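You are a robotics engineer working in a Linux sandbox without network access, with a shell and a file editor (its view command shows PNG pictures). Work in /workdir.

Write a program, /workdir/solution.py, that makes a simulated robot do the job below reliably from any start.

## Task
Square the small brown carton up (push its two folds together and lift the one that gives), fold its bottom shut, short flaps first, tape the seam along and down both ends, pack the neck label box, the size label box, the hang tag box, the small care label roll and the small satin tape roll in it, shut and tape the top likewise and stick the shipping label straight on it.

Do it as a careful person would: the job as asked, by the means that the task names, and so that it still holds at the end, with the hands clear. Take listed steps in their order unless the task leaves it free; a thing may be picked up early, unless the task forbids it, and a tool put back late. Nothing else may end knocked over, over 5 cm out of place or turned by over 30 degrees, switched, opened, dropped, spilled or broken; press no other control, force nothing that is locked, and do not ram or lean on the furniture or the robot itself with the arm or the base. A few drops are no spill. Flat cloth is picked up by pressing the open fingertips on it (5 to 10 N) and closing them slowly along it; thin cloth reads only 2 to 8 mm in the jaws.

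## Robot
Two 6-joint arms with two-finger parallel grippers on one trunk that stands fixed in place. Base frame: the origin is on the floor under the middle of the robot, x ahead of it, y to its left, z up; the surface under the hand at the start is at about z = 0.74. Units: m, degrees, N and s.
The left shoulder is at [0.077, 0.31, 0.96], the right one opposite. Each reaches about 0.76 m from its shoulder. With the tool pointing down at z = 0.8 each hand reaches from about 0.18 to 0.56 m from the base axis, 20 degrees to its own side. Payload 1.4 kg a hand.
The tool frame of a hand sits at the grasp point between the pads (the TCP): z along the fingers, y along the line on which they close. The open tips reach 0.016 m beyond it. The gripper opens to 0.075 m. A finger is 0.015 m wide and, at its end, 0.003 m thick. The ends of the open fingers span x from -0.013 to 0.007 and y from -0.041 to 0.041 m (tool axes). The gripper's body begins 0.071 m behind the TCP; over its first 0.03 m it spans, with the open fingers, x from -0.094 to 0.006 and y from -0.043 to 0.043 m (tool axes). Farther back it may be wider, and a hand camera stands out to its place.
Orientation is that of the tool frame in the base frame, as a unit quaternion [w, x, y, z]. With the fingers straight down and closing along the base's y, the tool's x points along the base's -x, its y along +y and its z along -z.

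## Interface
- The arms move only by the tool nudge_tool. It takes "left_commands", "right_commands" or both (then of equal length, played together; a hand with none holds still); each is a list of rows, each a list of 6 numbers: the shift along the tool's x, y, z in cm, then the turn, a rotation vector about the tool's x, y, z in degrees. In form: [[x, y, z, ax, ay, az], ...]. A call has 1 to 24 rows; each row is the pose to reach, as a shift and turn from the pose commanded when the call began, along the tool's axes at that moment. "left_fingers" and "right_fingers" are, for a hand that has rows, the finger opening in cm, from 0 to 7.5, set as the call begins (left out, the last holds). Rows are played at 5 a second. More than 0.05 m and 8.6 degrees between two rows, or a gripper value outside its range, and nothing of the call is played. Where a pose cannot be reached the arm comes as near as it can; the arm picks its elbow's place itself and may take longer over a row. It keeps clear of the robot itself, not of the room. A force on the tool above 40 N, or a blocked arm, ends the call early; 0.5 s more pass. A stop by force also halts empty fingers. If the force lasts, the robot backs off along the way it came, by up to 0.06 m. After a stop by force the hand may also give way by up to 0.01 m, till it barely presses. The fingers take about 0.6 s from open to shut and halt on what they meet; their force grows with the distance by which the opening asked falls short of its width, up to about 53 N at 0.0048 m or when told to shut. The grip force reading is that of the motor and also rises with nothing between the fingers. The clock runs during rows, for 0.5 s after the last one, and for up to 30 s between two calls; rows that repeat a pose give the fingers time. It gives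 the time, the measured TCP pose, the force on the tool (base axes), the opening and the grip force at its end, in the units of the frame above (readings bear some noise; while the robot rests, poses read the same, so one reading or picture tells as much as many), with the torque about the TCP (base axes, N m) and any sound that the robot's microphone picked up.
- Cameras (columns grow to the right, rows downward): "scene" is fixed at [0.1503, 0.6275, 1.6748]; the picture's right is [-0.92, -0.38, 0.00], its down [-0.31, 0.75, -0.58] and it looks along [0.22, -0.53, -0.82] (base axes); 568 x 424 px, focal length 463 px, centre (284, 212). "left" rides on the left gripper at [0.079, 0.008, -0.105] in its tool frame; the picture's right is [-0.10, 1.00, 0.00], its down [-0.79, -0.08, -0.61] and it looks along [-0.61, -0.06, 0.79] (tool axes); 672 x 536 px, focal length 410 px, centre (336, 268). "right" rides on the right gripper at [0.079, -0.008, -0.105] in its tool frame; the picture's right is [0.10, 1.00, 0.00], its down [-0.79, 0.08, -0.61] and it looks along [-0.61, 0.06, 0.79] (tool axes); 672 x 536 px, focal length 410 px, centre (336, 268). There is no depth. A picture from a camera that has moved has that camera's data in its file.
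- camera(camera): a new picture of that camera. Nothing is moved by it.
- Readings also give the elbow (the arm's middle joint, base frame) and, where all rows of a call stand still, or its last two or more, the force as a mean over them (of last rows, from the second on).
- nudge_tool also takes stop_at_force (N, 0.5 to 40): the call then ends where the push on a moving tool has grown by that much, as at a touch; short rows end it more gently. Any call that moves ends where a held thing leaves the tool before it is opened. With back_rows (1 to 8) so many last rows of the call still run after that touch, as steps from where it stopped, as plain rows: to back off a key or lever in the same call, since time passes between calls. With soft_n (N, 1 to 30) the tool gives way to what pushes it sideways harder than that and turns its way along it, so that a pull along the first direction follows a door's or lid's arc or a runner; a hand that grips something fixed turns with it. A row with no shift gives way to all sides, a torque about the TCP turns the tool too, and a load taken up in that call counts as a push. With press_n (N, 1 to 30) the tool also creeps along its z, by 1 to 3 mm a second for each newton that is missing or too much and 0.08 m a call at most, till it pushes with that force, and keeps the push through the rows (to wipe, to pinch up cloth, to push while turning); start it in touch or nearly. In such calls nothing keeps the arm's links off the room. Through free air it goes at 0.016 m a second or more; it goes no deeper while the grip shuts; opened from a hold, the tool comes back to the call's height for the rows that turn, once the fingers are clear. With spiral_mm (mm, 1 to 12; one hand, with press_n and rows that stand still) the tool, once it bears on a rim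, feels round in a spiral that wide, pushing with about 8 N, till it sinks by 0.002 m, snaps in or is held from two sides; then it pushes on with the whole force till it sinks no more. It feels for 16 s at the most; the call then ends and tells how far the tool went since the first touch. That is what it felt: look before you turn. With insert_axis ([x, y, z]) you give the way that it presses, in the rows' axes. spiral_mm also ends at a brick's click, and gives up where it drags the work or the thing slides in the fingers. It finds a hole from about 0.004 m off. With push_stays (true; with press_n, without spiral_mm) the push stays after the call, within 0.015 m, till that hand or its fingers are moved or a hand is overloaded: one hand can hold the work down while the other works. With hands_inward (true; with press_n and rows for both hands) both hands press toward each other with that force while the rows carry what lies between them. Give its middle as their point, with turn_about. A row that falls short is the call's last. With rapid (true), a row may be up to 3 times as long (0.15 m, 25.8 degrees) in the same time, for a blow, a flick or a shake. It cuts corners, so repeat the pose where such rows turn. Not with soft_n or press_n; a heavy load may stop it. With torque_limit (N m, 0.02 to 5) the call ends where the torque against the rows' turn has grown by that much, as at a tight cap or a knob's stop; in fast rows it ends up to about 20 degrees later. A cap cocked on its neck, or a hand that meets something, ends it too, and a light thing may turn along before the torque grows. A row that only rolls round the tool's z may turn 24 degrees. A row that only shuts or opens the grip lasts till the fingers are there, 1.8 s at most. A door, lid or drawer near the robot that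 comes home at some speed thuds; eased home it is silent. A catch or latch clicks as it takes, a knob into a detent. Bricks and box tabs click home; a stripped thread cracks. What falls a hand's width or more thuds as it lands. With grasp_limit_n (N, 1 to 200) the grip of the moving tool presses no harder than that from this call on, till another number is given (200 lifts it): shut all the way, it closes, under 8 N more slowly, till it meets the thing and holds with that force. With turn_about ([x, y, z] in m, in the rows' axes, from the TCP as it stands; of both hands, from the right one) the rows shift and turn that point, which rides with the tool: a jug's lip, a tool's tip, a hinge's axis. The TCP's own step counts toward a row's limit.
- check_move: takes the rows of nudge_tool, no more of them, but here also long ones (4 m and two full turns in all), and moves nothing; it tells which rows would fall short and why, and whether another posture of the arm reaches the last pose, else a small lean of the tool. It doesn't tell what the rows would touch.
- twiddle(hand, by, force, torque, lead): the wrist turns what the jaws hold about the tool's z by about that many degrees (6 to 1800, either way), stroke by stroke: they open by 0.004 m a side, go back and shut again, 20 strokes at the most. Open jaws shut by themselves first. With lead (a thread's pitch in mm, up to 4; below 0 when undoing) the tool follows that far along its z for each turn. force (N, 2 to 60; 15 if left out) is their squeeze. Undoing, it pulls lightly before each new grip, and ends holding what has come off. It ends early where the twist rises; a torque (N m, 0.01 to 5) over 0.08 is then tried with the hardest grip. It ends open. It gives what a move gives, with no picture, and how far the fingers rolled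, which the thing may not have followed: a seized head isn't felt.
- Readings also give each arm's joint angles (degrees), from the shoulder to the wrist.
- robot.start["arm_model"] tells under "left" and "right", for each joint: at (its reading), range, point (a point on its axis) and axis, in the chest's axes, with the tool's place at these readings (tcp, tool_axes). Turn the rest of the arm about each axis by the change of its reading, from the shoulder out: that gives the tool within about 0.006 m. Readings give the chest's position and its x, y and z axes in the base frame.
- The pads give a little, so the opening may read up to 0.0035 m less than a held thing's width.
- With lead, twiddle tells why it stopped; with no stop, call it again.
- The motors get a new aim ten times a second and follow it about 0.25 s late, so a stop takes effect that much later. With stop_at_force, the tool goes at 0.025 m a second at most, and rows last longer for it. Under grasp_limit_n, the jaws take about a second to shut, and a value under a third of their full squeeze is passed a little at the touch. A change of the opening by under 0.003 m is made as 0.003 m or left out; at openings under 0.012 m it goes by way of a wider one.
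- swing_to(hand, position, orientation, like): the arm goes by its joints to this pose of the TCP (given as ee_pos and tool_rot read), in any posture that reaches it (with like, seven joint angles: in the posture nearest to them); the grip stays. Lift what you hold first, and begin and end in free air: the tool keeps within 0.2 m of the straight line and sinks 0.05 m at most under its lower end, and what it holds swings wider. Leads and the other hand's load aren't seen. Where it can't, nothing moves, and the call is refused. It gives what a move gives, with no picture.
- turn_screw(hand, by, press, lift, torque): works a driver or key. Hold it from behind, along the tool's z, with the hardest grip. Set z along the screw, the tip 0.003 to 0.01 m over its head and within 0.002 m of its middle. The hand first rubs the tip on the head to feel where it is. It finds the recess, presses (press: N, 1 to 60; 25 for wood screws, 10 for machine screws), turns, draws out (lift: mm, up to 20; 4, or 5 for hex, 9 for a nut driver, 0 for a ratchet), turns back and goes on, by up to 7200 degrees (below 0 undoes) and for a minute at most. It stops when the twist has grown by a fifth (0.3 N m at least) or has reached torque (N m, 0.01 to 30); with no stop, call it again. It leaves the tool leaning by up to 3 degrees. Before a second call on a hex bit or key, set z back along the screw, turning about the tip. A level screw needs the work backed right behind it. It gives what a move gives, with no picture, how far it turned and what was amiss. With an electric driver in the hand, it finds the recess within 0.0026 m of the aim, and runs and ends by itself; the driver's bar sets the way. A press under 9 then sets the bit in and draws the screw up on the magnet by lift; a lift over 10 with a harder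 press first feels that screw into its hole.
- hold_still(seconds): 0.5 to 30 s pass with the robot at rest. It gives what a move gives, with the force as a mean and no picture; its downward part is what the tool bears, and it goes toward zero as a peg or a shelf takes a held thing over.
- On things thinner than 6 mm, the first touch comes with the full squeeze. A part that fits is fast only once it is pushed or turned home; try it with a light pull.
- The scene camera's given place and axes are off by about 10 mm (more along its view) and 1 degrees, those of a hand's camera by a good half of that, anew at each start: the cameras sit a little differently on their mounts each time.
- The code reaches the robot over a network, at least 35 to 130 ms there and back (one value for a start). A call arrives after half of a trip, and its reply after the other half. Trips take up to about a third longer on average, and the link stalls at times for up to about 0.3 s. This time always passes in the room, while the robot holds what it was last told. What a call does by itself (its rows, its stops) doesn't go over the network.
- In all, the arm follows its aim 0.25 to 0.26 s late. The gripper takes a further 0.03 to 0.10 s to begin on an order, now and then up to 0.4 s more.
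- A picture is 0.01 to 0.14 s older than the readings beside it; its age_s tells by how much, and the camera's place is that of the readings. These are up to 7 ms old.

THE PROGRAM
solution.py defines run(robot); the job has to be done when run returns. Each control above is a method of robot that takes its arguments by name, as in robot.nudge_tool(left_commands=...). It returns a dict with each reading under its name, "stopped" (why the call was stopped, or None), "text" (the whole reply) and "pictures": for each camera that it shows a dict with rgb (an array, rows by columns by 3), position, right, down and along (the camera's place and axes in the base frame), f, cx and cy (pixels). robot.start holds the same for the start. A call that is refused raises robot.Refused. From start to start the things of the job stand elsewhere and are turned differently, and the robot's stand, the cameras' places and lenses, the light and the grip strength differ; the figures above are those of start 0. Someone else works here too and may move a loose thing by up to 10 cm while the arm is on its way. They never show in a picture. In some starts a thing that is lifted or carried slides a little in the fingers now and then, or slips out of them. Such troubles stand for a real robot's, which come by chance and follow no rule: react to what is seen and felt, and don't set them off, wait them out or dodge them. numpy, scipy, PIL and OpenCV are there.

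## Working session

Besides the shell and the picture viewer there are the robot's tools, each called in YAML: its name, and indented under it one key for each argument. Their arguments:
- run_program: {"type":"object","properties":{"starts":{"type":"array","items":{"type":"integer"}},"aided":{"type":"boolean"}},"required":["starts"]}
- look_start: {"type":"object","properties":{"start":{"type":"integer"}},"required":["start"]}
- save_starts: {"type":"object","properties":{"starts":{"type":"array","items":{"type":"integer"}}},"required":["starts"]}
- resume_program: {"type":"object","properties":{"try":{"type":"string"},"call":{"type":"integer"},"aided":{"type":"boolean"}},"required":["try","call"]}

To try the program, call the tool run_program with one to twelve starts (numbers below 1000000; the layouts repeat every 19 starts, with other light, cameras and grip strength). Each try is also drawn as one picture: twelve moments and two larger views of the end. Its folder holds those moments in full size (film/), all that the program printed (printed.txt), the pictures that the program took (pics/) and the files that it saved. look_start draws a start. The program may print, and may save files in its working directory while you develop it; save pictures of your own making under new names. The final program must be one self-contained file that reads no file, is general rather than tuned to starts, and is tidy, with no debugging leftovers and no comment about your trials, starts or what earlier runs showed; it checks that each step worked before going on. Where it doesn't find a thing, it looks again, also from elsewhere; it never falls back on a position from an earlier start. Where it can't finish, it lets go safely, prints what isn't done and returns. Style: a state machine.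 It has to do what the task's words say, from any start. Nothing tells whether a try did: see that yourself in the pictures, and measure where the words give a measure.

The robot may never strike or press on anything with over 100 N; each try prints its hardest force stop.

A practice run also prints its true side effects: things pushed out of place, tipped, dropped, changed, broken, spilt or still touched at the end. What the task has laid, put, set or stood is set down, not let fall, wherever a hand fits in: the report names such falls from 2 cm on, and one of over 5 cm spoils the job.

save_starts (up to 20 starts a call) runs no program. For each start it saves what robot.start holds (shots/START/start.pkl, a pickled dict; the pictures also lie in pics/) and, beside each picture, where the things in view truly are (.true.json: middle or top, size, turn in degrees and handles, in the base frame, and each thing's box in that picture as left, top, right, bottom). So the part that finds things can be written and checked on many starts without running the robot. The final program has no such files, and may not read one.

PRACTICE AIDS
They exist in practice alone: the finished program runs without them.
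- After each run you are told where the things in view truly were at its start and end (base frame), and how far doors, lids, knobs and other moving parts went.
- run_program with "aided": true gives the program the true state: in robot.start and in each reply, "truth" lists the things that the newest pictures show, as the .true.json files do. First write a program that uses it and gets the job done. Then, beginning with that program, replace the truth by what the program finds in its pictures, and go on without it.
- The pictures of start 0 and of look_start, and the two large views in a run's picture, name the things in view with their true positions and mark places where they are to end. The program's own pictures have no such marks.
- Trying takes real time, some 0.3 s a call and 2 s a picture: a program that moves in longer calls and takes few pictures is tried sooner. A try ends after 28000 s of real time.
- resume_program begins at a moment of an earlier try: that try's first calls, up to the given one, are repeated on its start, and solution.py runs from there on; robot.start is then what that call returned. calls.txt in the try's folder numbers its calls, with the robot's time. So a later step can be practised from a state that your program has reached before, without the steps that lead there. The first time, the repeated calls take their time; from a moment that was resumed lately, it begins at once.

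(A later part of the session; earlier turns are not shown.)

```bash
cd /workdir && wc -l src/*.py && cat solution.py && cat dev/harness.py && cat dev/t.sh dev/sum.sh
```

```text
   178 src/a_geometry.py
   207 src/b_arm.py
   153 src/c_planning.py
   136 src/d_rig.py
   249 src/e_models.py
   159 src/f_vision.py
   237 src/g_fitting.py
   229 src/h_eyes.py
   288 src/i_handling.py
   271 src/j_layout.py
   553 src/k_job.py
  2660 total
import sys; sys.path.insert(0,'/workdir/dev')
import harness
def run(robot): harness.run(robot, most=4)
"""solution.py stub: harness.run(robot, resume=('061_start11', 23), until='tape', most=4). Logs to log.txt, overlays ov/, states st/."""
import sys,os,pickle,time,shutil,traceback,builtins; sys.path.insert(0,'/workdir/build'); sys.path.insert(0,'/workdir/dev')
import program as P
from program import *
from offline import overlay,classes
np.set_printoptions(suppress=True,precision=1,linewidth=250)
def mm(v): return '('+','.join(f'{1000*x:.0f}' for x in v)+')'
def short(t):
    if t is None: return 'None'
    s=f'{t.name} {mm((t.x,t.y))} {t.yaw:.1f}'
    if isinstance(t,Carton): s+=f' {t.stance} w{t.wall:.0f} n{t.near:.0f} f{t.far:.0f} r{t.right:.0f} l{t.left:.0f}'
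    return s
class Spy:
    def __init__(s,robot):
        s.robot,s.Refused,s.start=robot,robot.Refused,robot.start; s.calls=0; s.t=robot.start['time_s']; s.truth={}; s.last=robot.start; s.pics=0
        s.to_world=np.eye(4); s.f=open('log.txt','w',buffering=1)
    def log(s,*a): print(f'{s.calls:3d} {s.t:5.0f}',*a,file=s.f)
    def __getattr__(s,name):
        def call(**k):
            try: r=getattr(s.robot,name)(**k)
            except s.Refused as e: s.log('REFUSED',name,str(e)[:300]); raise
            s.calls+=1; s.pics+=name=='camera'; s.t=r.get('time_s',s.t); s.truth={t['name']:t for t in r.get('truth',[])}
            if name!='camera': s.last=r
            for l in r.get('text','').split('\n'):
                if any(w in l for w in ('heard','leant','out of reach','stopped','short')) and not l.startswith('truth'): s.log('  TEXT',l[:240])
            return r
        return call
    def true(s,thing):
        "truth minus estimate, world frame"
        T=next((v for n,v in s.truth.items() if n.endswith(thing.name) and 'centre' in v),None)
        if T is None: return ''
        c=apply(s.to_world,vec(*T['centre'])); yaw=T['yaw']+azimuth(s.to_world[:3,0])
        if isinstance(thing,Carton):
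            mine=min(thing.panels()[0][[0,2]],key=lambda p:math.dist(p,c)); out=f'err {mm(c-mine)} {wrap(yaw+90-thing.yaw,180):.0f} tilt {T["tilt"]}'
            for n,v in s.truth.items():
                if 'carton' in n and 'now' in v and (n.endswith('left wall') or ('flap' in n and ('top' in n)==(thing.stance=='upright'))): out+=f' {n.split()[3][0] if "flap" in n else "W"}{v["now"]:.0f}'
            return out
        return f'err {mm(c[:2]-thing.place[:2])} z{1000*c[2]:.0f} {wrap(yaw-thing.yaw+90*isinstance(thing,Label),thing.period):.0f} tilt {T.get("tilt")}'
def run(robot,resume=None,until=None,most=5,edit=None,count=999):
    spy=Spy(robot); os.makedirs('ov',exist_ok=True); os.makedirs('st',exist_ok=True); shutil.copy('/workdir/build/program.py','program.txt')
    n=0
    if resume:
        n=resume[1]; d=pickle.load(open(f'/workdir/runs/{resume[0]}/st/{n:03d}.pkl','rb')); job=d['job']
        spy.calls,spy.to_world=d['calls'],d['to_world']; job.rig.robot=spy; job.state=getattr(job,d['state']); job.rig.read(robot.start)
        if edit: edit(job)
    else: job=Job(spy)
    def where(): return '/'.join(f.name for f in traceback.extract_stack()[:-2] if f.filename.endswith('program.py') and f.name not in('step','play','move'))+':'+str([f.lineno for f in traceback.extract_stack() if f.filename.endswith('program.py') and f.name==(job.state.__name__)][:1])
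    play=Rig.play
    def logged(rig,*m,**o):
        try: play(rig,*m,**o)
        finally:
            w=where(); free='travel' in w; c=job.scene.get('carton')
            if job.state.__name__ in DETAIL and not free: show(job,w[-22:],*(x.arm for x in m))
            else: spy.log(' ',w,*(f'{x.arm.name[0].upper()} lag{mm(x.arm.lag)}'+('' if free else f' F{np.round(spy.last[x.arm.name+"_wrist_force"]).astype(int).tolist()} w{1000*x.arm.width:.1f}') for x in m),'|',spy.true(c) if c else '')
    Rig.play=logged
    seen=[0]
    def shown(kind,thing,views,r):
        spy.log('   ',kind,f'q{r[1]:.2f}',short(r[0]),'|',spy.true(r[0]),f'[ov{seen[0]}]')
        vs=sorted(views,key=lambda v:-(v.cover(r[0].marks())&v.clear).sum())[:2]
        if vs: cv2.imwrite(f'ov/{seen[0]}.jpg',np.hstack([overlay(v,[r[0]]) for v in vs])[:420,:,::-1])
        if len(views)<5:
            keep=[(v.arm.name,v.q,v.width,v.other,v.lens,v.focal,cv2.imencode('.png',v.rgb)[1]) for v in views]
            pickle.dump((thing,r,keep,dict(job.scene),n),open(f'ov/{seen[0]}.pkl','wb'))
        seen[0]+=1; return r
    fit0,find0,share0=P.fit,P.find,Eyes.taped
    P.fit=lambda t,v,s,o=(): shown('fit',t,v,fit0(t,v,s,o))
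    P.find=lambda t,v,s,o: shown('find',t,v,find0(t,v,s,o))
    def share(*a):
        r=share0(*a); spy.log('    share',r,'pic',spy.pics); return r
    Eyes.taped=share
    look0=Eyes.look
    def look(*a,**k):
        r=look0(*a,**k)
        if job.state.__name__ in DETAIL: scene_pic(job)
        return r
    Eyes.look=look
    cal=P.calibrate
    def calibrate(arms,views,carton):
        pickle.dump([(v.arm.name,v.q,v.width,v.other,v.lens,v.focal,cv2.imencode('.png',v.rgb)[1]) for v in views],open('survey.pkl','wb'))
        c=cal(arms,views,carton); T=spy.truth.get('small brown carton')
        if T: spy.to_world=pose(rot_z(c.yaw),(c.x,c.y,0))@inverse(pose(rot_z(T['yaw']+90),(*T['centre'][:2],0)))
        spy.log('calibrated',short(c),T and (T['centre'],T['yaw']),*(a.offset for a in arms)); return c
    P.calibrate=calibrate
    P.print=lambda *a: (spy.log('PRINT',*a),builtins.print(f'{spy.t:.0f}',*a))
    base=sum(job.setbacks.values())
    try:
        while job.state:
            name=job.state.__name__; state,job.state,job.rig.robot=job.state,None,None
            pickle.dump(dict(job=job,state=name,calls=spy.calls,to_world=spy.to_world),open(f'st/{n:03d}.pkl','wb')); job.state,job.rig.robot=state,spy
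            spy.log(f'STATE {n} {name}')
            if name==until or sum(job.setbacks.values())-base>=most or count==0: break
            job.step(); n+=1; count-=1
            if name=='survey' and job.layout:
                L=job.layout; spy.log('LAYOUT',*(short(t)[7:24] for t in (L.blank,L.bottom,L.spit,L.top)),short(L.parked)); pickle.dump((job.scene,L.table),open('scene.pkl','wb'))
    except Exception: spy.log(traceback.format_exc()); print(traceback.format_exc(limit=-2))
    print('end',n,job.state and job.state.__name__,len(job.done))
def show(job,tag,*arms):
    "truth of carton parts in the frame of the scene's carton"
    spy=job.rig.robot; c=job.carton; I=inverse(c.frame)@spy.to_world; out=[]
    for n,v in sorted(spy.truth.items()):
        k=n.replace('small brown carton','').split()
        if 'carton' not in n or 'inside' in n: continue
        if not k or k==['back','wall']: out.append(('F' if not k else 'B')+mm(apply(I,vec(*v['centre'])))+(f'y{wrap(v["yaw"]+azimuth(I[:3,0])+90,180):.0f}' if not k else ''))
        if 'now' in v and (k==['left','wall'] or 'flap' in k) and abs(v['now'])>1.5: out.append(f'{k[0][0]}{k[1][0]}{v["now"]:.0f}')
    spy.log('SHOW',tag,*out,*(a.name[0].upper()+mm(rot_z(-c.yaw)@a.lag)+'ff'+nn(rot_z(-c.yaw)@a.push[:3])+'+'+nn(rot_z(-c.yaw)@residual(a)) for a in arms))
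def nn(v): return '('+','.join(f'{x:.1f}' for x in v)+')'
DETAIL=set()
def residual(arm):
    "extra force at the fingertips that the joint errors show"
    T=arm.goal; p=apply(T,vec(-.008,0,.008)); J=np.column_stack([(apply(arm.tool(arm.aim+.01*e),vec(-.008,0,.008))-p)/rad(.01) for e in np.eye(6)])
    w=1/STIFFNESS; return np.linalg.lstsq(J.T*w[:,None],rad(arm.aim-arm.q),rcond=None)[0]
def scene_pic(job): job.rig.robot.camera(camera='scene')
def gunshow(job,tag):
    "true roller centre in the carton's frame (across, along, over the lid) and the gun's true axis"
    spy=job.rig.robot; scene_pic(job); g=spy.truth.get('red tape gun'); c=job.carton; I=inverse(c.frame)@spy.to_world
    exp=inverse(c.frame)@job.right.actual@inverse(TAPING_GRIP)
    if not g: spy.log('GUN',tag,'unseen',job.rig.sounds); return
    m,h=apply(I,vec(*g['centre'])),apply(I,vec(*g['handles'][0]))
    H=vec(-.0935,-.019,0); d=m-h; ang=math.atan2(-d[1],-d[2])-math.atan2(.019,.0935)
    R=np.column_stack([(0,-math.sin(ang),-math.cos(ang)),(0,-math.cos(ang),math.sin(ang)),-EX])
    spy.log('GUN',tag,'centre',mm(m-EZ*LID),'read',mm(exp[:3,3]-EZ*LID),'lean %.1f'%deg(ang),'dx',mm(d[:1]),'roller',mm(m+R@ROLLER-EZ*LID),'read',mm(apply(exp,ROLLER)-EZ*LID),g['yaw'],g['tilt'],'res',nn(rot_z(-c.yaw)@residual(job.right)),job.rig.sounds,spy.true(c))
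#!/bin/bash
# dev/t.sh RUN_K from to [width]: part of a log
r=$(echo $1 | sed 's/_/_start/')
awk -v a=$2 -v b=$3 '$1>=a && $1<=b' /workdir/runs/$r/log.txt | sed 's/ tilt 0//; s/ w0.0//g; s/\/sight\/inspect\/shoot\/travel//; s/  */ /g; s/:\[[0-9]*\]//' | cut -c1-${4:-130}; echo
#!/bin/bash
# dev/sum.sh RUN : one line of states per start, plus prints and odd texts
for d in /workdir/runs/$1*; do echo "== $(basename $d)"; awk '$3=="STATE"{s=s" "$5; if(length(s)>0){last=$1" "$2" "$4" "$5}} $3=="PRINT"||$3=="REFUSED"||/Traceback|Error/||($3=="TEXT"&&$4!="heard:")||/thud|crack|share False|share None/{print "  [" last "]", substr($0,1,190)} END{print "  last:",last,"|",$1,$2}' $d/log.txt; done
```

```bash
cd /workdir && cat src/k_job.py
```

```text
# ------------------------------------------------------------------------------------------------ the job

def require(condition, trouble):
    if not condition:
        raise Setback(trouble)


def near(thing, other, distance, angle):
    return math.dist(thing.place[:2], other.place[:2]) < distance and abs(wrap(thing.yaw - other.yaw)) < angle


class Job:
    """The state machine. A state is a method that does one step and returns the next state."""
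    SETBACKS, VISITS = 5, 30
    STEPS = ('carton squared up', 'bottom shut and taped', 'goods packed', 'top shut and taped', 'label stuck on',
             'tape gun put back')

    def __init__(self, robot):
        self.rig, self.scene = Rig(robot), Scene()
        self.eyes, self.layout = Eyes(self.rig, self.scene), None
        self.arms = self.left, self.right = self.rig.arms
        self.state, self.done = self.survey, set()
        self.setbacks, self.visits = collections.Counter(), collections.Counter()
        self.unpacked, self.gun_home, self.taken_at = [good.name for good in GOODS], None, {}

    def run(self):
        while self.state:
            self.step()
        missing = [step for step in self.STEPS if step not in self.done]
        print('Not done: ' + '; '.join(missing) if missing else 'The job is done.')

    def step(self):
        name = self.state.__name__
        key = name, len(self.done), len(self.unpacked)
        self.visits[key] += 1
        try:
            require(self.visits[key] <= self.VISITS, 'no headway')
            self.state = self.state()
        except Setback as setback:
            print(f'{name}: {setback}')
            self.setbacks[key] += 1
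            self.let_go()
            self.state = self.after_setback(name) if self.setbacks[key] <= self.SETBACKS else self.after_failure(name)

    def after_setback(self, name):
        """Most states look first and can simply be tried again; the others go by way of one that does."""
        detours = {self.review_tube: ('square_up', 'stand_up'), self.review_station: ('bring_to_station',),
                   self.review_flaps: ('fold_short_flaps', 'fold_far_flap', 'fold_near_flap', 'tape', 'check_tape'),
                   self.review_turn: ('turn_over', 'pack'), self.check_label: ('stick_label',)}
        return next((review for review, names in detours.items() if name in names), self.state)

    def after_failure(self, name):
        if name == 'withdraw':
            return None
        return self.return_gun if self.gun_home and name != 'return_gun' else self.withdraw

    @property
    def carton(self):
        return self.scene['carton']

    @property
    def station(self):
        return self.layout.bottom if self.carton.stance == 'inverted' else self.layout.top

    # Moves that several states use.

    def play(self, *motions, **options):
        self.rig.play(*motions, **options)

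    def move(self, goals, grip=None, past=(), rest=0):
        self.rig.travel(goals, self.scene.boxes(*past), grip, rest=rest)

    def lift(self, *arms, height=0.04):
        """Takes the push off and draws the hands up, and back if they cannot go straight up."""
        def way_out(arm):
            T = arm.goal
            ends = [shifted(raised(T, height * up), -T[:3, 2] * height * (1 - up)) for up in (1, 0.5, 0)]
            return next((end for end in ends if arm.room(end) > 2), ends[-1])

        self.play(*(arm.to(way_out(arm), push=[ZERO]) for arm in arms))

    def take(self, arm, T, width, held, load=None, limit=200):
        """Goes down from the hover, grips, lifts and makes sure that the thing has come along."""
        self.play(arm.to(raised(T, 0.025), T))
        self.play(arm.stay(5, grip=0.0), grasp_limit_n=limit)
        require(abs(arm.width - width) < 0.007, 'the fingers did not close on the thing')
        arm.held, arm.load, self.taken_at[arm] = held, load, T
        self.play(arm.to(raised(T, 0.05)))
        require(abs(arm.width - width) < 0.007, 'the thing slipped out')

    def release(self, arm, opening):
        arm.load = None
        self.play(arm.stay(1))
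        self.play(arm.stay(3, grip=min(opening, OPEN)), grasp_limit_n=200)
        arm.held = None

    def put(self, arm, T, past=()):
        """Sets what the hand holds down on the table."""
        width = arm.width
        self.move({arm: raised(T, 0.05)}, past=past)
        require(abs(arm.width - width) < 0.007, 'the thing slipped out')
        self.play(arm.to(raised(T, 0.002), step=0.012))
        self.release(arm, width + 0.024)
        self.lift(arm, height=0.055)

    def let_go(self):
        for arm in self.arms:
            with contextlib.suppress(Setback):
                if arm.held is not None and arm.width > 0.01:
                    self.put(arm, self.taken_at[arm])
            arm.held = arm.load = None
        with contextlib.suppress(Setback):
            self.play(*(arm.stay(3, [ZERO], min(OPEN, arm.width + 0.015)) for arm in self.arms), grasp_limit_n=200)
        for arm in self.arms:
            with contextlib.suppress(Setback):
                for _ in range(4):
                    self.lift(arm)
                    if box_gaps(*arm.balls(arm.aim), self.scene.boxes() or FIXTURES).min() > 0.005:
                        break

    def pick(self, grasp):
        """Takes a good after a last look at it, and gives its place."""
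        arm, good = grasp.arm, grasp.good
        other, hover = self.rig.other(arm), raised(grasp.pose(grasp.aligned(good)), HOVER)
        self.move({arm: hover, other: other.rest}, grasp.opening, rest=2)
        glimpsed = self.eyes.glance(good, arm)
        seen = glimpsed or self.eyes.look(good, [arm])
        require(near(seen, good, 0.03, 15), f'the {good.name} is not where it was')
        if not glimpsed:
            self.move({arm: hover}, grasp.opening)
        good = grasp.aligned(seen)
        T = grasp.pose(good)
        self.take(arm, T, good.size[1], good.balls(T), limit=15)
        return good

    def relocate(self, grasp, place):
        good = self.pick(grasp)
        self.put(grasp.arm, grasp.pose(place), [good])
        if not self.eyes.glance(self.scene.note(place), grasp.arm):
            self.eyes.look(place, [grasp.arm])

    # The states.

    def survey(self):
        for arm in self.arms:
            self.rig.synchronise(arm, 0.005)
        table = self.eyes.survey()
        self.layout = Layout(self.rig, self.scene, table)
        return self.clear_space

    def clear_space(self):
        """Moves the goods out of the room that the carton and the hands need."""
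        packing = replace(self.layout.spit, stance='upright')
        stowage = Stowage(self.layout, self.unpacked, packing, self.layout.keep_out(self.carton))
        for good in stowage.misplaced():
            if relocation := stowage.relocation(good):
                self.relocate(*relocation)
                return self.clear_space
            print(f'there is no better place for the {good.name} yet')
        return self.drag_blank

    def drag_blank(self):
        """Slides the flat carton to its station under the fingertips of both hands."""
        blank = self.eyes.look(self.carton, self.arms)
        if near(blank, self.layout.blank, 0.018, 6):
            return self.square_up
        route = [blank, *self.layout.route(blank)]
        ways = {arm: self.layout.dragging(arm, route) for arm in self.arms}
        self.move({arm: raised(way[0], 0.04) for arm, way in ways.items()}, 0.0)
        self.play(*(arm.to(way[0]) for arm, way in ways.items()))
        self.play(*(arm.stay(2, -4 * EZ) for arm in self.arms))
        strides = {arm: np.diff(np.array(way)[:, :3, 3], axis=0) for arm, way in ways.items()}
        self.scene.note(route[-1])
        self.play(*(arm.along(way[1:], [2.8 * d / max(np.linalg.norm(d), 0.004) - 4 * EZ for d in strides[arm]])
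                    for arm, way in ways.items()))
        self.lift(*self.arms)
        return self.drag_blank

    def square_up(self):
        """Pushes the two folds together and lifts the right one, well past square since the card springs back."""
        tube, left, right = self.carton, self.left, self.right
        inward = {arm: tube.toward(-EY * arm.side) for arm in self.arms}
        guides = {left: fence_pose, right: arc_pose}
        beside = {arm: shifted(guides[arm](tube, 2), -0.011 * inward[arm] - 0.001 * EZ) for arm in self.arms}
        self.move({arm: raised(T, 0.04) for arm, T in beside.items()}, 0.0)
        self.play(*(arm.to(T, step=0.012) for arm, T in beside.items()))
        self.play(*(arm.stay(2, -3.5 * EZ) for arm in self.arms))
        floor = {arm: np.clip(arm.lag[2], -0.004, 0.004) for arm in self.arms}

        def guided(arm, wall):
            return raised(guides[arm](tube, wall), floor[arm])

        def squeeze(arm, wall):
            return inward[arm] * np.interp(wall, (8, 14, 25, 50, 100), (25, 20, 8, 3, 2)) - EZ * (arm is left)

        self.play(*(arm.to(guided(arm, tube.wall), step=0.004, push=[2 * inward[arm]]) for arm in self.arms))
        self.play(*(arm.stay(8, squeeze(arm, tube.wall)) for arm in self.arms))
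        stages = [tube.wall] + [wall for wall in (8, 14, 25, 50, OVERBEND) if wall > tube.wall + 1]
        for start, end in zip(stages, stages[1:]):
            walls = steps(start, end, 1.5 if end < 15 else 3)
            self.play(*(arm.along([guided(arm, wall) for wall in walls], [squeeze(arm, wall) for wall in walls])
                        for arm in self.arms))
            require(right.lag @ inward[right] < 0.03, 'the fingertips slid off the fold')
        self.scene.note(replace(tube, wall=SPRUNG))
        self.rig.wait(1)
        self.play(right.along([guided(right, wall) for wall in steps(OVERBEND, 40, 4)], ZERO))
        self.play(*(arm.to(shifted(arm.goal, 0.04 * EZ - 0.05 * inward[arm]), push=[ZERO]) for arm in self.arms))
        return self.review_tube

    def review_tube(self):
        """Sees how far the tube has got: still flat, open, or standing."""
        lying = self.carton if self.carton.stance == 'lying' else replace(self.layout.blank, wall=SPRUNG)
        tube = self.eyes.look(self.carton, self.arms, [self.layout.stood, replace(lying, wall=8.0), lying], wall=12)
        if tube.stance != 'lying':
            return self.bring_to_station
        if tube.wall > 38:
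            return self.stand_up
        if tube.wall < 6:
            self.scene.note(replace(tube, wall=2.0))
            return self.drag_blank
        return self.square_up

    def stand_up(self):
        """Pinches the upper bottom flap and swings the tube up to stand on its top flaps."""
        right = self.right
        entry, swing = self.layout.righting(self.carton)
        self.move({self.left: self.left.rest, right: entry[0]}, 0.06)
        self.play(right.to(*entry[1:], step=0.02))
        self.play(right.along(padded(line(entry[-1], swing[0], 0.012), 6), grip=0.0))
        require(right.width > 0.001, 'the fingers missed the flap')
        self.scene.note(self.layout.stood)
        self.play(right.to(*swing[1:-1], step=0.018))
        self.play(right.to(swing[-1], step=0.01))
        self.play(right.stay(3, grip=0.04))
        self.play(right.to(shifted(swing[-1], EZ * 0.01 - swing[-1][:3, 2] * 0.04)))
        return self.review_tube

    def bring_to_station(self):
        """Carries the carton by its short flaps to where it is shut, and sets its corners square."""
        carton, station = self.carton, self.station
        if near(carton, station, 0.02, 6) and abs(carton.wall - 90) < 6:
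            self.done.add('carton squared up')
            return self.park_gun
        lift, pull = (0.012, 2 * EZ) if carton.stance == 'upright' else (0.006, ZERO)
        self.move({arm: pinch_pose(arm, carton, HOVER) for arm in self.arms}, 0.04)
        self.play(*(arm.to(pinch_pose(arm, carton)) for arm in self.arms))
        self.play(*(arm.stay(4, grip=0.0) for arm in self.arms))
        require(min(arm.width for arm in self.arms) > 0.001, 'the fingers missed a flap')
        self.play(*(arm.to(pinch_pose(arm, carton, lift), step=0.006, push=pull) for arm in self.arms))
        stops = [replace(station, wall=91.0)]
        if carton.wall < 80:
            stops.insert(0, sheared(self.layout.stood))
        for stop in stops:
            route = passing(self.carton, stop)
            self.scene.note(stop)
            self.play(*(arm.along([pinch_pose(arm, each, lift) for each in route]) for arm in self.arms))
            if stop is not stops[-1]:
                self.rig.wait(7)
        self.play(*(arm.to(pinch_pose(arm, self.carton), step=0.006, push=ZERO) for arm in self.arms))
        self.play(*(arm.stay(3, grip=0.04) for arm in self.arms))
        self.lift(*self.arms, height=HOVER)
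        return self.review_station

    def review_station(self):
        self.eyes.look(self.carton, self.arms, wall=6)
        return self.bring_to_station

    def swing_gun(self, place):
        """Turns the gun on the table by its handle."""
        right = self.right
        gun = self.eyes.look(self.scene['tape gun'], [right])
        self.gun_home = self.gun_home or gun
        if near(gun, place, 0.02, 8):
            return True
        self.move({right: raised(gun.frame @ TURNING_GRIP, 0.06)}, 0.05)
        start, end = gun.frame @ TURNING_GRIP, place.frame @ TURNING_GRIP
        self.play(right.to(start))
        self.play(right.stay(4, grip=0.0))
        require(abs(right.width - HANDLE) < 0.005, 'the fingers missed the handle')
        self.scene.note(place)
        self.play(right.to(raised(start, 0.02), raised(end, 0.02), end, step=0.012))
        self.play(right.stay(3, grip=0.05))
        self.lift(right, height=0.06)
        return False

    def park_gun(self):
        return self.fold_short_flaps if self.swing_gun(self.layout.parked) else self.park_gun

    def begin_fold(self, arm, fold):
        """Brings the slant of the fingers up to a flap from its outside; gives the flap's angle."""
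        angle = min(getattr(self.carton, fold.flap), 40)
        T = fold.pose(self.carton, angle)
        outside = shifted(T, self.carton.toward(FLAPS[fold.flap] * 0.016))
        self.move({arm: raised(outside, 0.018)}, 0.0)
        self.play(arm.to(outside, T, step=0.009, push=[ZERO]))
        return angle

    def press(self, arm, fold, *angles):
        for start, end in zip(angles, angles[1:]):
            if end > start:
                self.play(fold.press(arm, self.carton, start, end))
                require(abs(arm.lag[2]) < 0.02, f'the {fold.flap} flap did not fold')

    def fold_short_flaps(self):
        """Creases the right flap well past shut, then folds the left one and holds both down with one hand."""
        left, right = self.left, self.right
        self.move({left: left.rest})
        carton, past_shut = self.carton, 112 if self.carton.stance == 'inverted' else 105
        self.press(right, RIGHT_FOLD, self.begin_fold(right, RIGHT_FOLD), 60, past_shut)
        self.rig.wait(3)
        self.play(right.along([RIGHT_FOLD.pose(carton, angle) for angle in steps(past_shut, 40, 12)], [ZERO]))
        carton = self.eyes.look(replace(carton, right=64.0), [left], wall=3, right=8, far=5, near=3)
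        require(carton.right > 50, 'the right flap sprang back')
        self.press(right, LEFT_FOLD, self.begin_fold(right, LEFT_FOLD), 60, 98)
        self.play(right.to(BRIDGE.pose(carton, 100), step=0.01, push=BRIDGE.push(carton, 100)))
        self.scene.note(replace(carton, right=92.0, left=92.0))
        return self.fold_far_flap

    def fold_far_flap(self):
        """Folds the far flap over the short ones; the right hand leaves them and pins it."""
        left, right, carton = self.left, self.right, self.carton
        start = self.begin_fold(left, FAR_FOLD)
        self.press(left, FAR_FOLD, start, max(start, 25), 50)
        if right.push.any():
            T = raised(right.goal, 0.06)
            self.play(right.to(T, shifted(T, carton.toward((-0.02, -0.04, 0.05))), step=0.02, push=[ZERO]))
        self.press(left, FAR_FOLD, 50, 70, 93)
        self.scene.note(replace(carton, far=90.0, right=90.0, left=90.0))
        self.move({right: raised(pin_pose(carton), 0.025)}, 0.0)
        self.play(right.to(pin_pose(carton), step=0.008))
        self.play(right.stay(2, -8 * EZ))
        self.lift(left)
        return self.fold_near_flap

    def fold_near_flap(self):
        """Folds the near flap and keeps both shut with the left hand, across the seam."""
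        left, right = self.left, self.right
        carton = self.eyes.look(self.carton, [left], far=8)
        require(carton.far > SHUT, 'the far flap sprang up')
        self.press(left, NEAR_FOLD, self.begin_fold(left, NEAR_FOLD), 46, 90)
        self.play(left.stay(3, -13 * EZ), right.to(raised(right.goal, 0.04), push=[ZERO]))
        carton = self.eyes.look(carton.shut(), [right], near=8, far=8)
        require(min(carton.near, carton.far) > SHUT, 'the long flaps sprang up')
        self.scene.note(carton.shut())
        return self.tape

    def review_flaps(self):
        """Sees which flaps are still open after a setback."""
        carton = self.carton
        states = [replace(carton, near=near_angle, far=far_angle, right=short, left=short)
                  for near_angle, far_angle, short in ((0, 0, 0), (0, 0, 60), (0, 45, 85), (45, 45, 85), (90, 90, 90))]
        carton = self.eyes.look(carton, self.arms, states, near=12, far=12)
        if min(carton.near, carton.far) > SHUT:
            self.scene.note(carton.shut())
            return self.tape
        return self.fold_far_flap if carton.far > 25 else self.fold_short_flaps

    def tape(self):
        """Rolls one strip up the right end, along the seam and down the left end."""
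        left, right, carton = self.left, self.right, self.carton
        gun = self.eyes.look(self.scene['tape gun'], [right])
        T = gun.frame @ TAPING_GRIP
        self.move({right: raised(T, 0.06)}, 0.05)
        self.take(right, T, HANDLE, GUN_BALLS, GUN_LOAD)
        self.move({right: taping_pose(carton, *TAPE_START[0, :3])}, past=[gun])
        if not left.push.any():
            self.pin(self.layout.anchor(carton), [gun])
        self.catch_tape()
        for part in (TAPE_RISE[:3], TAPE_RISE[2:]):
            self.play(rolling(right, carton, part, 0.012))
        self.lift(left, height=0.02)
        self.pin(self.layout.anchor(carton), [gun])
        for part in (TAPE_FALL[:4], TAPE_FALL[3:8], TAPE_FALL[7:]):
            self.play(rolling(right, carton, part, 0.007))
        unbroken = 'snap' not in self.rig.sounds
        self.play(rolling(right, carton, TAPE_CUT, 0.007))
        self.lift(left, height=0.02)
        self.move({left: left.rest}, past=[gun])
        self.put(right, T, [gun])
        require(unbroken, 'the tape broke on the way')
        return self.check_tape

    def catch_tape(self):
        """Presses the roller on the right end and rolls it a little, harder each time, till the tape is heard."""
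        way = TAPE_START
        self.rig.sounds.clear()
        for harder in (1.0, 1.2, 1.4):
            catch = TAPE_CATCH * (1, 1, 1, harder, 1)
            self.play(rolling(self.right, self.carton, [*way, catch[0]], 0.012))
            self.play(rolling(self.right, self.carton, catch, 0.003))
            if 'rip' in self.rig.sounds:
                return
            way = [catch[-1], *TAPE_START[1:]]
        print('the tape was not heard to catch')

    def pin(self, T, past):
        self.move({self.left: raised(T, 0.02)}, 0.0, past)
        self.play(self.left.to(T, step=0.008))
        self.play(self.left.stay(2, ANCHOR_PUSH))

    def seam_taped(self, carton, arm):
        """Whether the half of the seam on the arm's side is taped; None if it cannot be seen."""
        ends = sorted((0, arm.side * LENGTH / 2))
        seam = lattice([block((-0.008, ends[0], LID), (0.008, ends[1], LID), carton.frame)], 0.008)
        return self.eyes.taped(seam, carton.toward(EX * 0.048), EZ, arm)

    def end_taped(self, carton, arm):
        end = arm.side * (LENGTH / 2 + CARD)
        tail = lattice([block((-0.008, end, LID - 0.028), (0.008, end, LID - 0.008), carton.frame)], 0.005)
        return self.eyes.taped(tail, carton.toward(EX * 0.048), carton.toward(EY * arm.side), arm)

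    def check_tape(self):
        carton = self.eyes.look(self.carton, self.arms)
        for arm, taped in itertools.product(self.arms, (self.seam_taped, self.end_taped)):
            require(taped(carton, arm) is not False, f'tape is missing toward the {arm.name} end')
        self.done.add('bottom shut and taped' if carton.stance == 'inverted' else 'top shut and taped')
        return self.turn_over if carton.stance == 'inverted' else self.stick_label

    def slide(self, station):
        """Slides and turns the shut carton between both hands."""
        carton = self.carton
        force = 2.5 if carton.stance == 'inverted' else 4.0
        route = passing(carton, station, turn=4.5)

        def squeeze(arm, each):
            return each.toward(unit(EX - EY)) * force * arm.side

        self.move({arm: cage_pose(arm, carton, 0.015, 0.04) for arm in self.arms}, 0.05)
        self.play(*(arm.to(cage_pose(arm, carton, 0.015), cage_pose(arm, carton), step=0.012) for arm in self.arms))
        self.play(*(arm.stay(2, squeeze(arm, carton)) for arm in self.arms))
        self.scene.note(station)
        self.play(*(arm.along([cage_pose(arm, each) for each in route], [squeeze(arm, each) for each in route])
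                    for arm in self.arms))
        self.play(*(arm.to(cage_pose(arm, station, 0.015), cage_pose(arm, station, 0.015, 0.04), push=[ZERO])
                    for arm in self.arms))
        return self.eyes.look(station, self.arms)

    def turn_over(self):
        """Lifts the carton between both hands, rolls it half a turn and sets it on its taped bottom."""
        carton = self.carton
        if not near(carton, self.layout.spit, 0.02, 8):
            self.slide(carton.placed(self.layout.spit.place))
            return self.turn_over

        def through(stages, **options):
            ways = {arm: [spit_pose(arm, carton, *stage) for stage in stages] for arm in self.arms}
            self.play(*(arm.along(way, **options) for arm, way in ways.items()))

        self.move({arm: spit_pose(arm, carton, SPIT_GRIP, 0, 0.02) for arm in self.arms}, 0.0)
        through([(SPIT_GRIP, 0, out) for out in steps(0.02, 0, 0.007)])
        self.play(*(arm.stay(3, carton.toward(-13 * EY * arm.side)) for arm in self.arms))
        through([(height, 0) for height in steps(SPIT_GRIP, SPIT_CLEAR, 0.012)])
        self.scene.note(carton.turned_over())
        through([(SPIT_CLEAR, roll) for roll in steps(0, SPIT_ROLL, 6.9)])
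        through([(height, SPIT_ROLL) for height in steps(SPIT_CLEAR, SPIT_DOWN, 0.01)])
        through([(SPIT_DOWN + 0.005, SPIT_ROLL - 5, out) for out in steps(0, 0.025, 0.01)], push=[ZERO])
        return self.review_turn

    def review_turn(self):
        """Sees where the carton stands, and by the tape on its top whether it is still bottom up."""
        carton = self.eyes.look(self.carton, self.arms)
        if len(self.unpacked) == len(GOODS):
            upright = carton.stance == 'upright'
            inverted = carton.turned_over() if upright else carton
            if all(self.seam_taped(inverted, arm) is upright for arm in self.arms):
                self.scene.note(carton.turned_over())
        return self.pack if self.carton.stance == 'upright' else self.turn_over

    def pack(self):
        """Packs the next good; one that stands awkwardly is first put down somewhere handier."""
        if not self.unpacked:
            self.done.add('goods packed')
            return self.bring_to_station
        left, carton, good = self.left, self.carton, self.scene[self.unpacked[0]]
        stowage = Stowage(self.layout, self.unpacked, carton)
        grade, grasp = stowage.fetching(good, self.scene.boxes(good))
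        if grade != stowage.DIRECT:
            relocation = stowage.relocation(good)
            require(relocation, f'the {good.name} is out of reach')
            self.relocate(*relocation)
            return self.pack
        good = self.pick(grasp)
        berthed = BERTHS[good.name].holding(good, carton)
        T, opening = grasp.pose(berthed), good.size[1] + 0.012
        way = threaded(left, shifted(T, carton.toward((0, 0.006, 0.006))), opening, left.held, carton)
        self.move({left: way[-1]}, past=[good])
        require(abs(left.width - good.size[1]) < 0.007, 'the thing slipped out')
        self.play(left.along(way[::-1] + [raised(T, 0.003), T]))
        require(np.linalg.norm(left.lag) < 0.02, f'the {good.name} did not go in')
        require(abs(left.width - good.size[1]) < 0.007, 'the thing slipped out')
        self.release(left, opening)
        del self.scene[self.unpacked.pop(0)]
        self.play(left.along(way))
        return self.review_turn

    def stick_label(self):
        """Peels the label off its feeder, lays its free end on the far flap, lets go and presses it down."""
        left, right, carton = self.left, self.right, self.carton
        station, hold = self.layout.labelling(carton)
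        if station is not carton:
            self.slide(station)
            return self.stick_label
        self.move({left: left.rest})
        label = self.eyes.look(self.scene['shipping label'], [right])
        (before, pinch, *way_off), (above, laid, *way_out) = hold.peeling(label), hold.laying(carton)
        self.move({right: before}, 0.03)
        self.play(right.to(pinch, step=0.01))
        self.play(right.stay(4, grip=0.0))
        self.play(right.to(*way_off, step=0.01))
        right.held = hold.balls()
        self.move({right: above, left: raised(dab_pose(carton, 0.06), 0.06)}, 0.0, [label])
        self.play(right.to(laid, step=0.01))
        self.dab(0.035)
        self.release(right, 0.015)
        self.play(right.to(*way_out, step=0.01))
        self.scene.note(stuck_label(carton))
        self.move({right: right.rest})
        for along, across in ((0, 0), (-0.036, 0.018), (-0.036, -0.018), (0.036, -0.018), (0.036, 0.018)):
            self.dab(along, across)
        self.lift(left)
        return self.check_label

    def dab(self, along, across=0.0):
        T = dab_pose(self.carton, along, across)
        self.play(self.left.to(raised(self.left.goal, 0.012), raised(T, 0.012), T, push=[ZERO]))
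        self.play(self.left.stay(2, -5 * EZ))

    def check_label(self):
        """The label is on the carton, or else still on its feeder."""
        meant = self.scene.note(stuck_label(self.eyes.look(self.carton, [self.left])))
        label = self.eyes.sight(meant, [self.left])
        if not label:
            label = self.eyes.sight(Label(*self.scene['label feeder'].place), [self.right])
            require(label, 'the label is neither on the carton nor on its feeder')
            return self.stick_label
        if near(label, meant, 0.03, 10):
            self.done.add('label stuck on')
        else:
            print('the label has stuck askew')
        return self.return_gun

    def return_gun(self):
        if not self.swing_gun(self.gun_home):
            return self.return_gun
        self.done.add('tape gun put back')
        return self.withdraw

    def withdraw(self):
        self.move({arm: arm.rest for arm in self.arms})


def run(robot):
    Job(robot).run()
```

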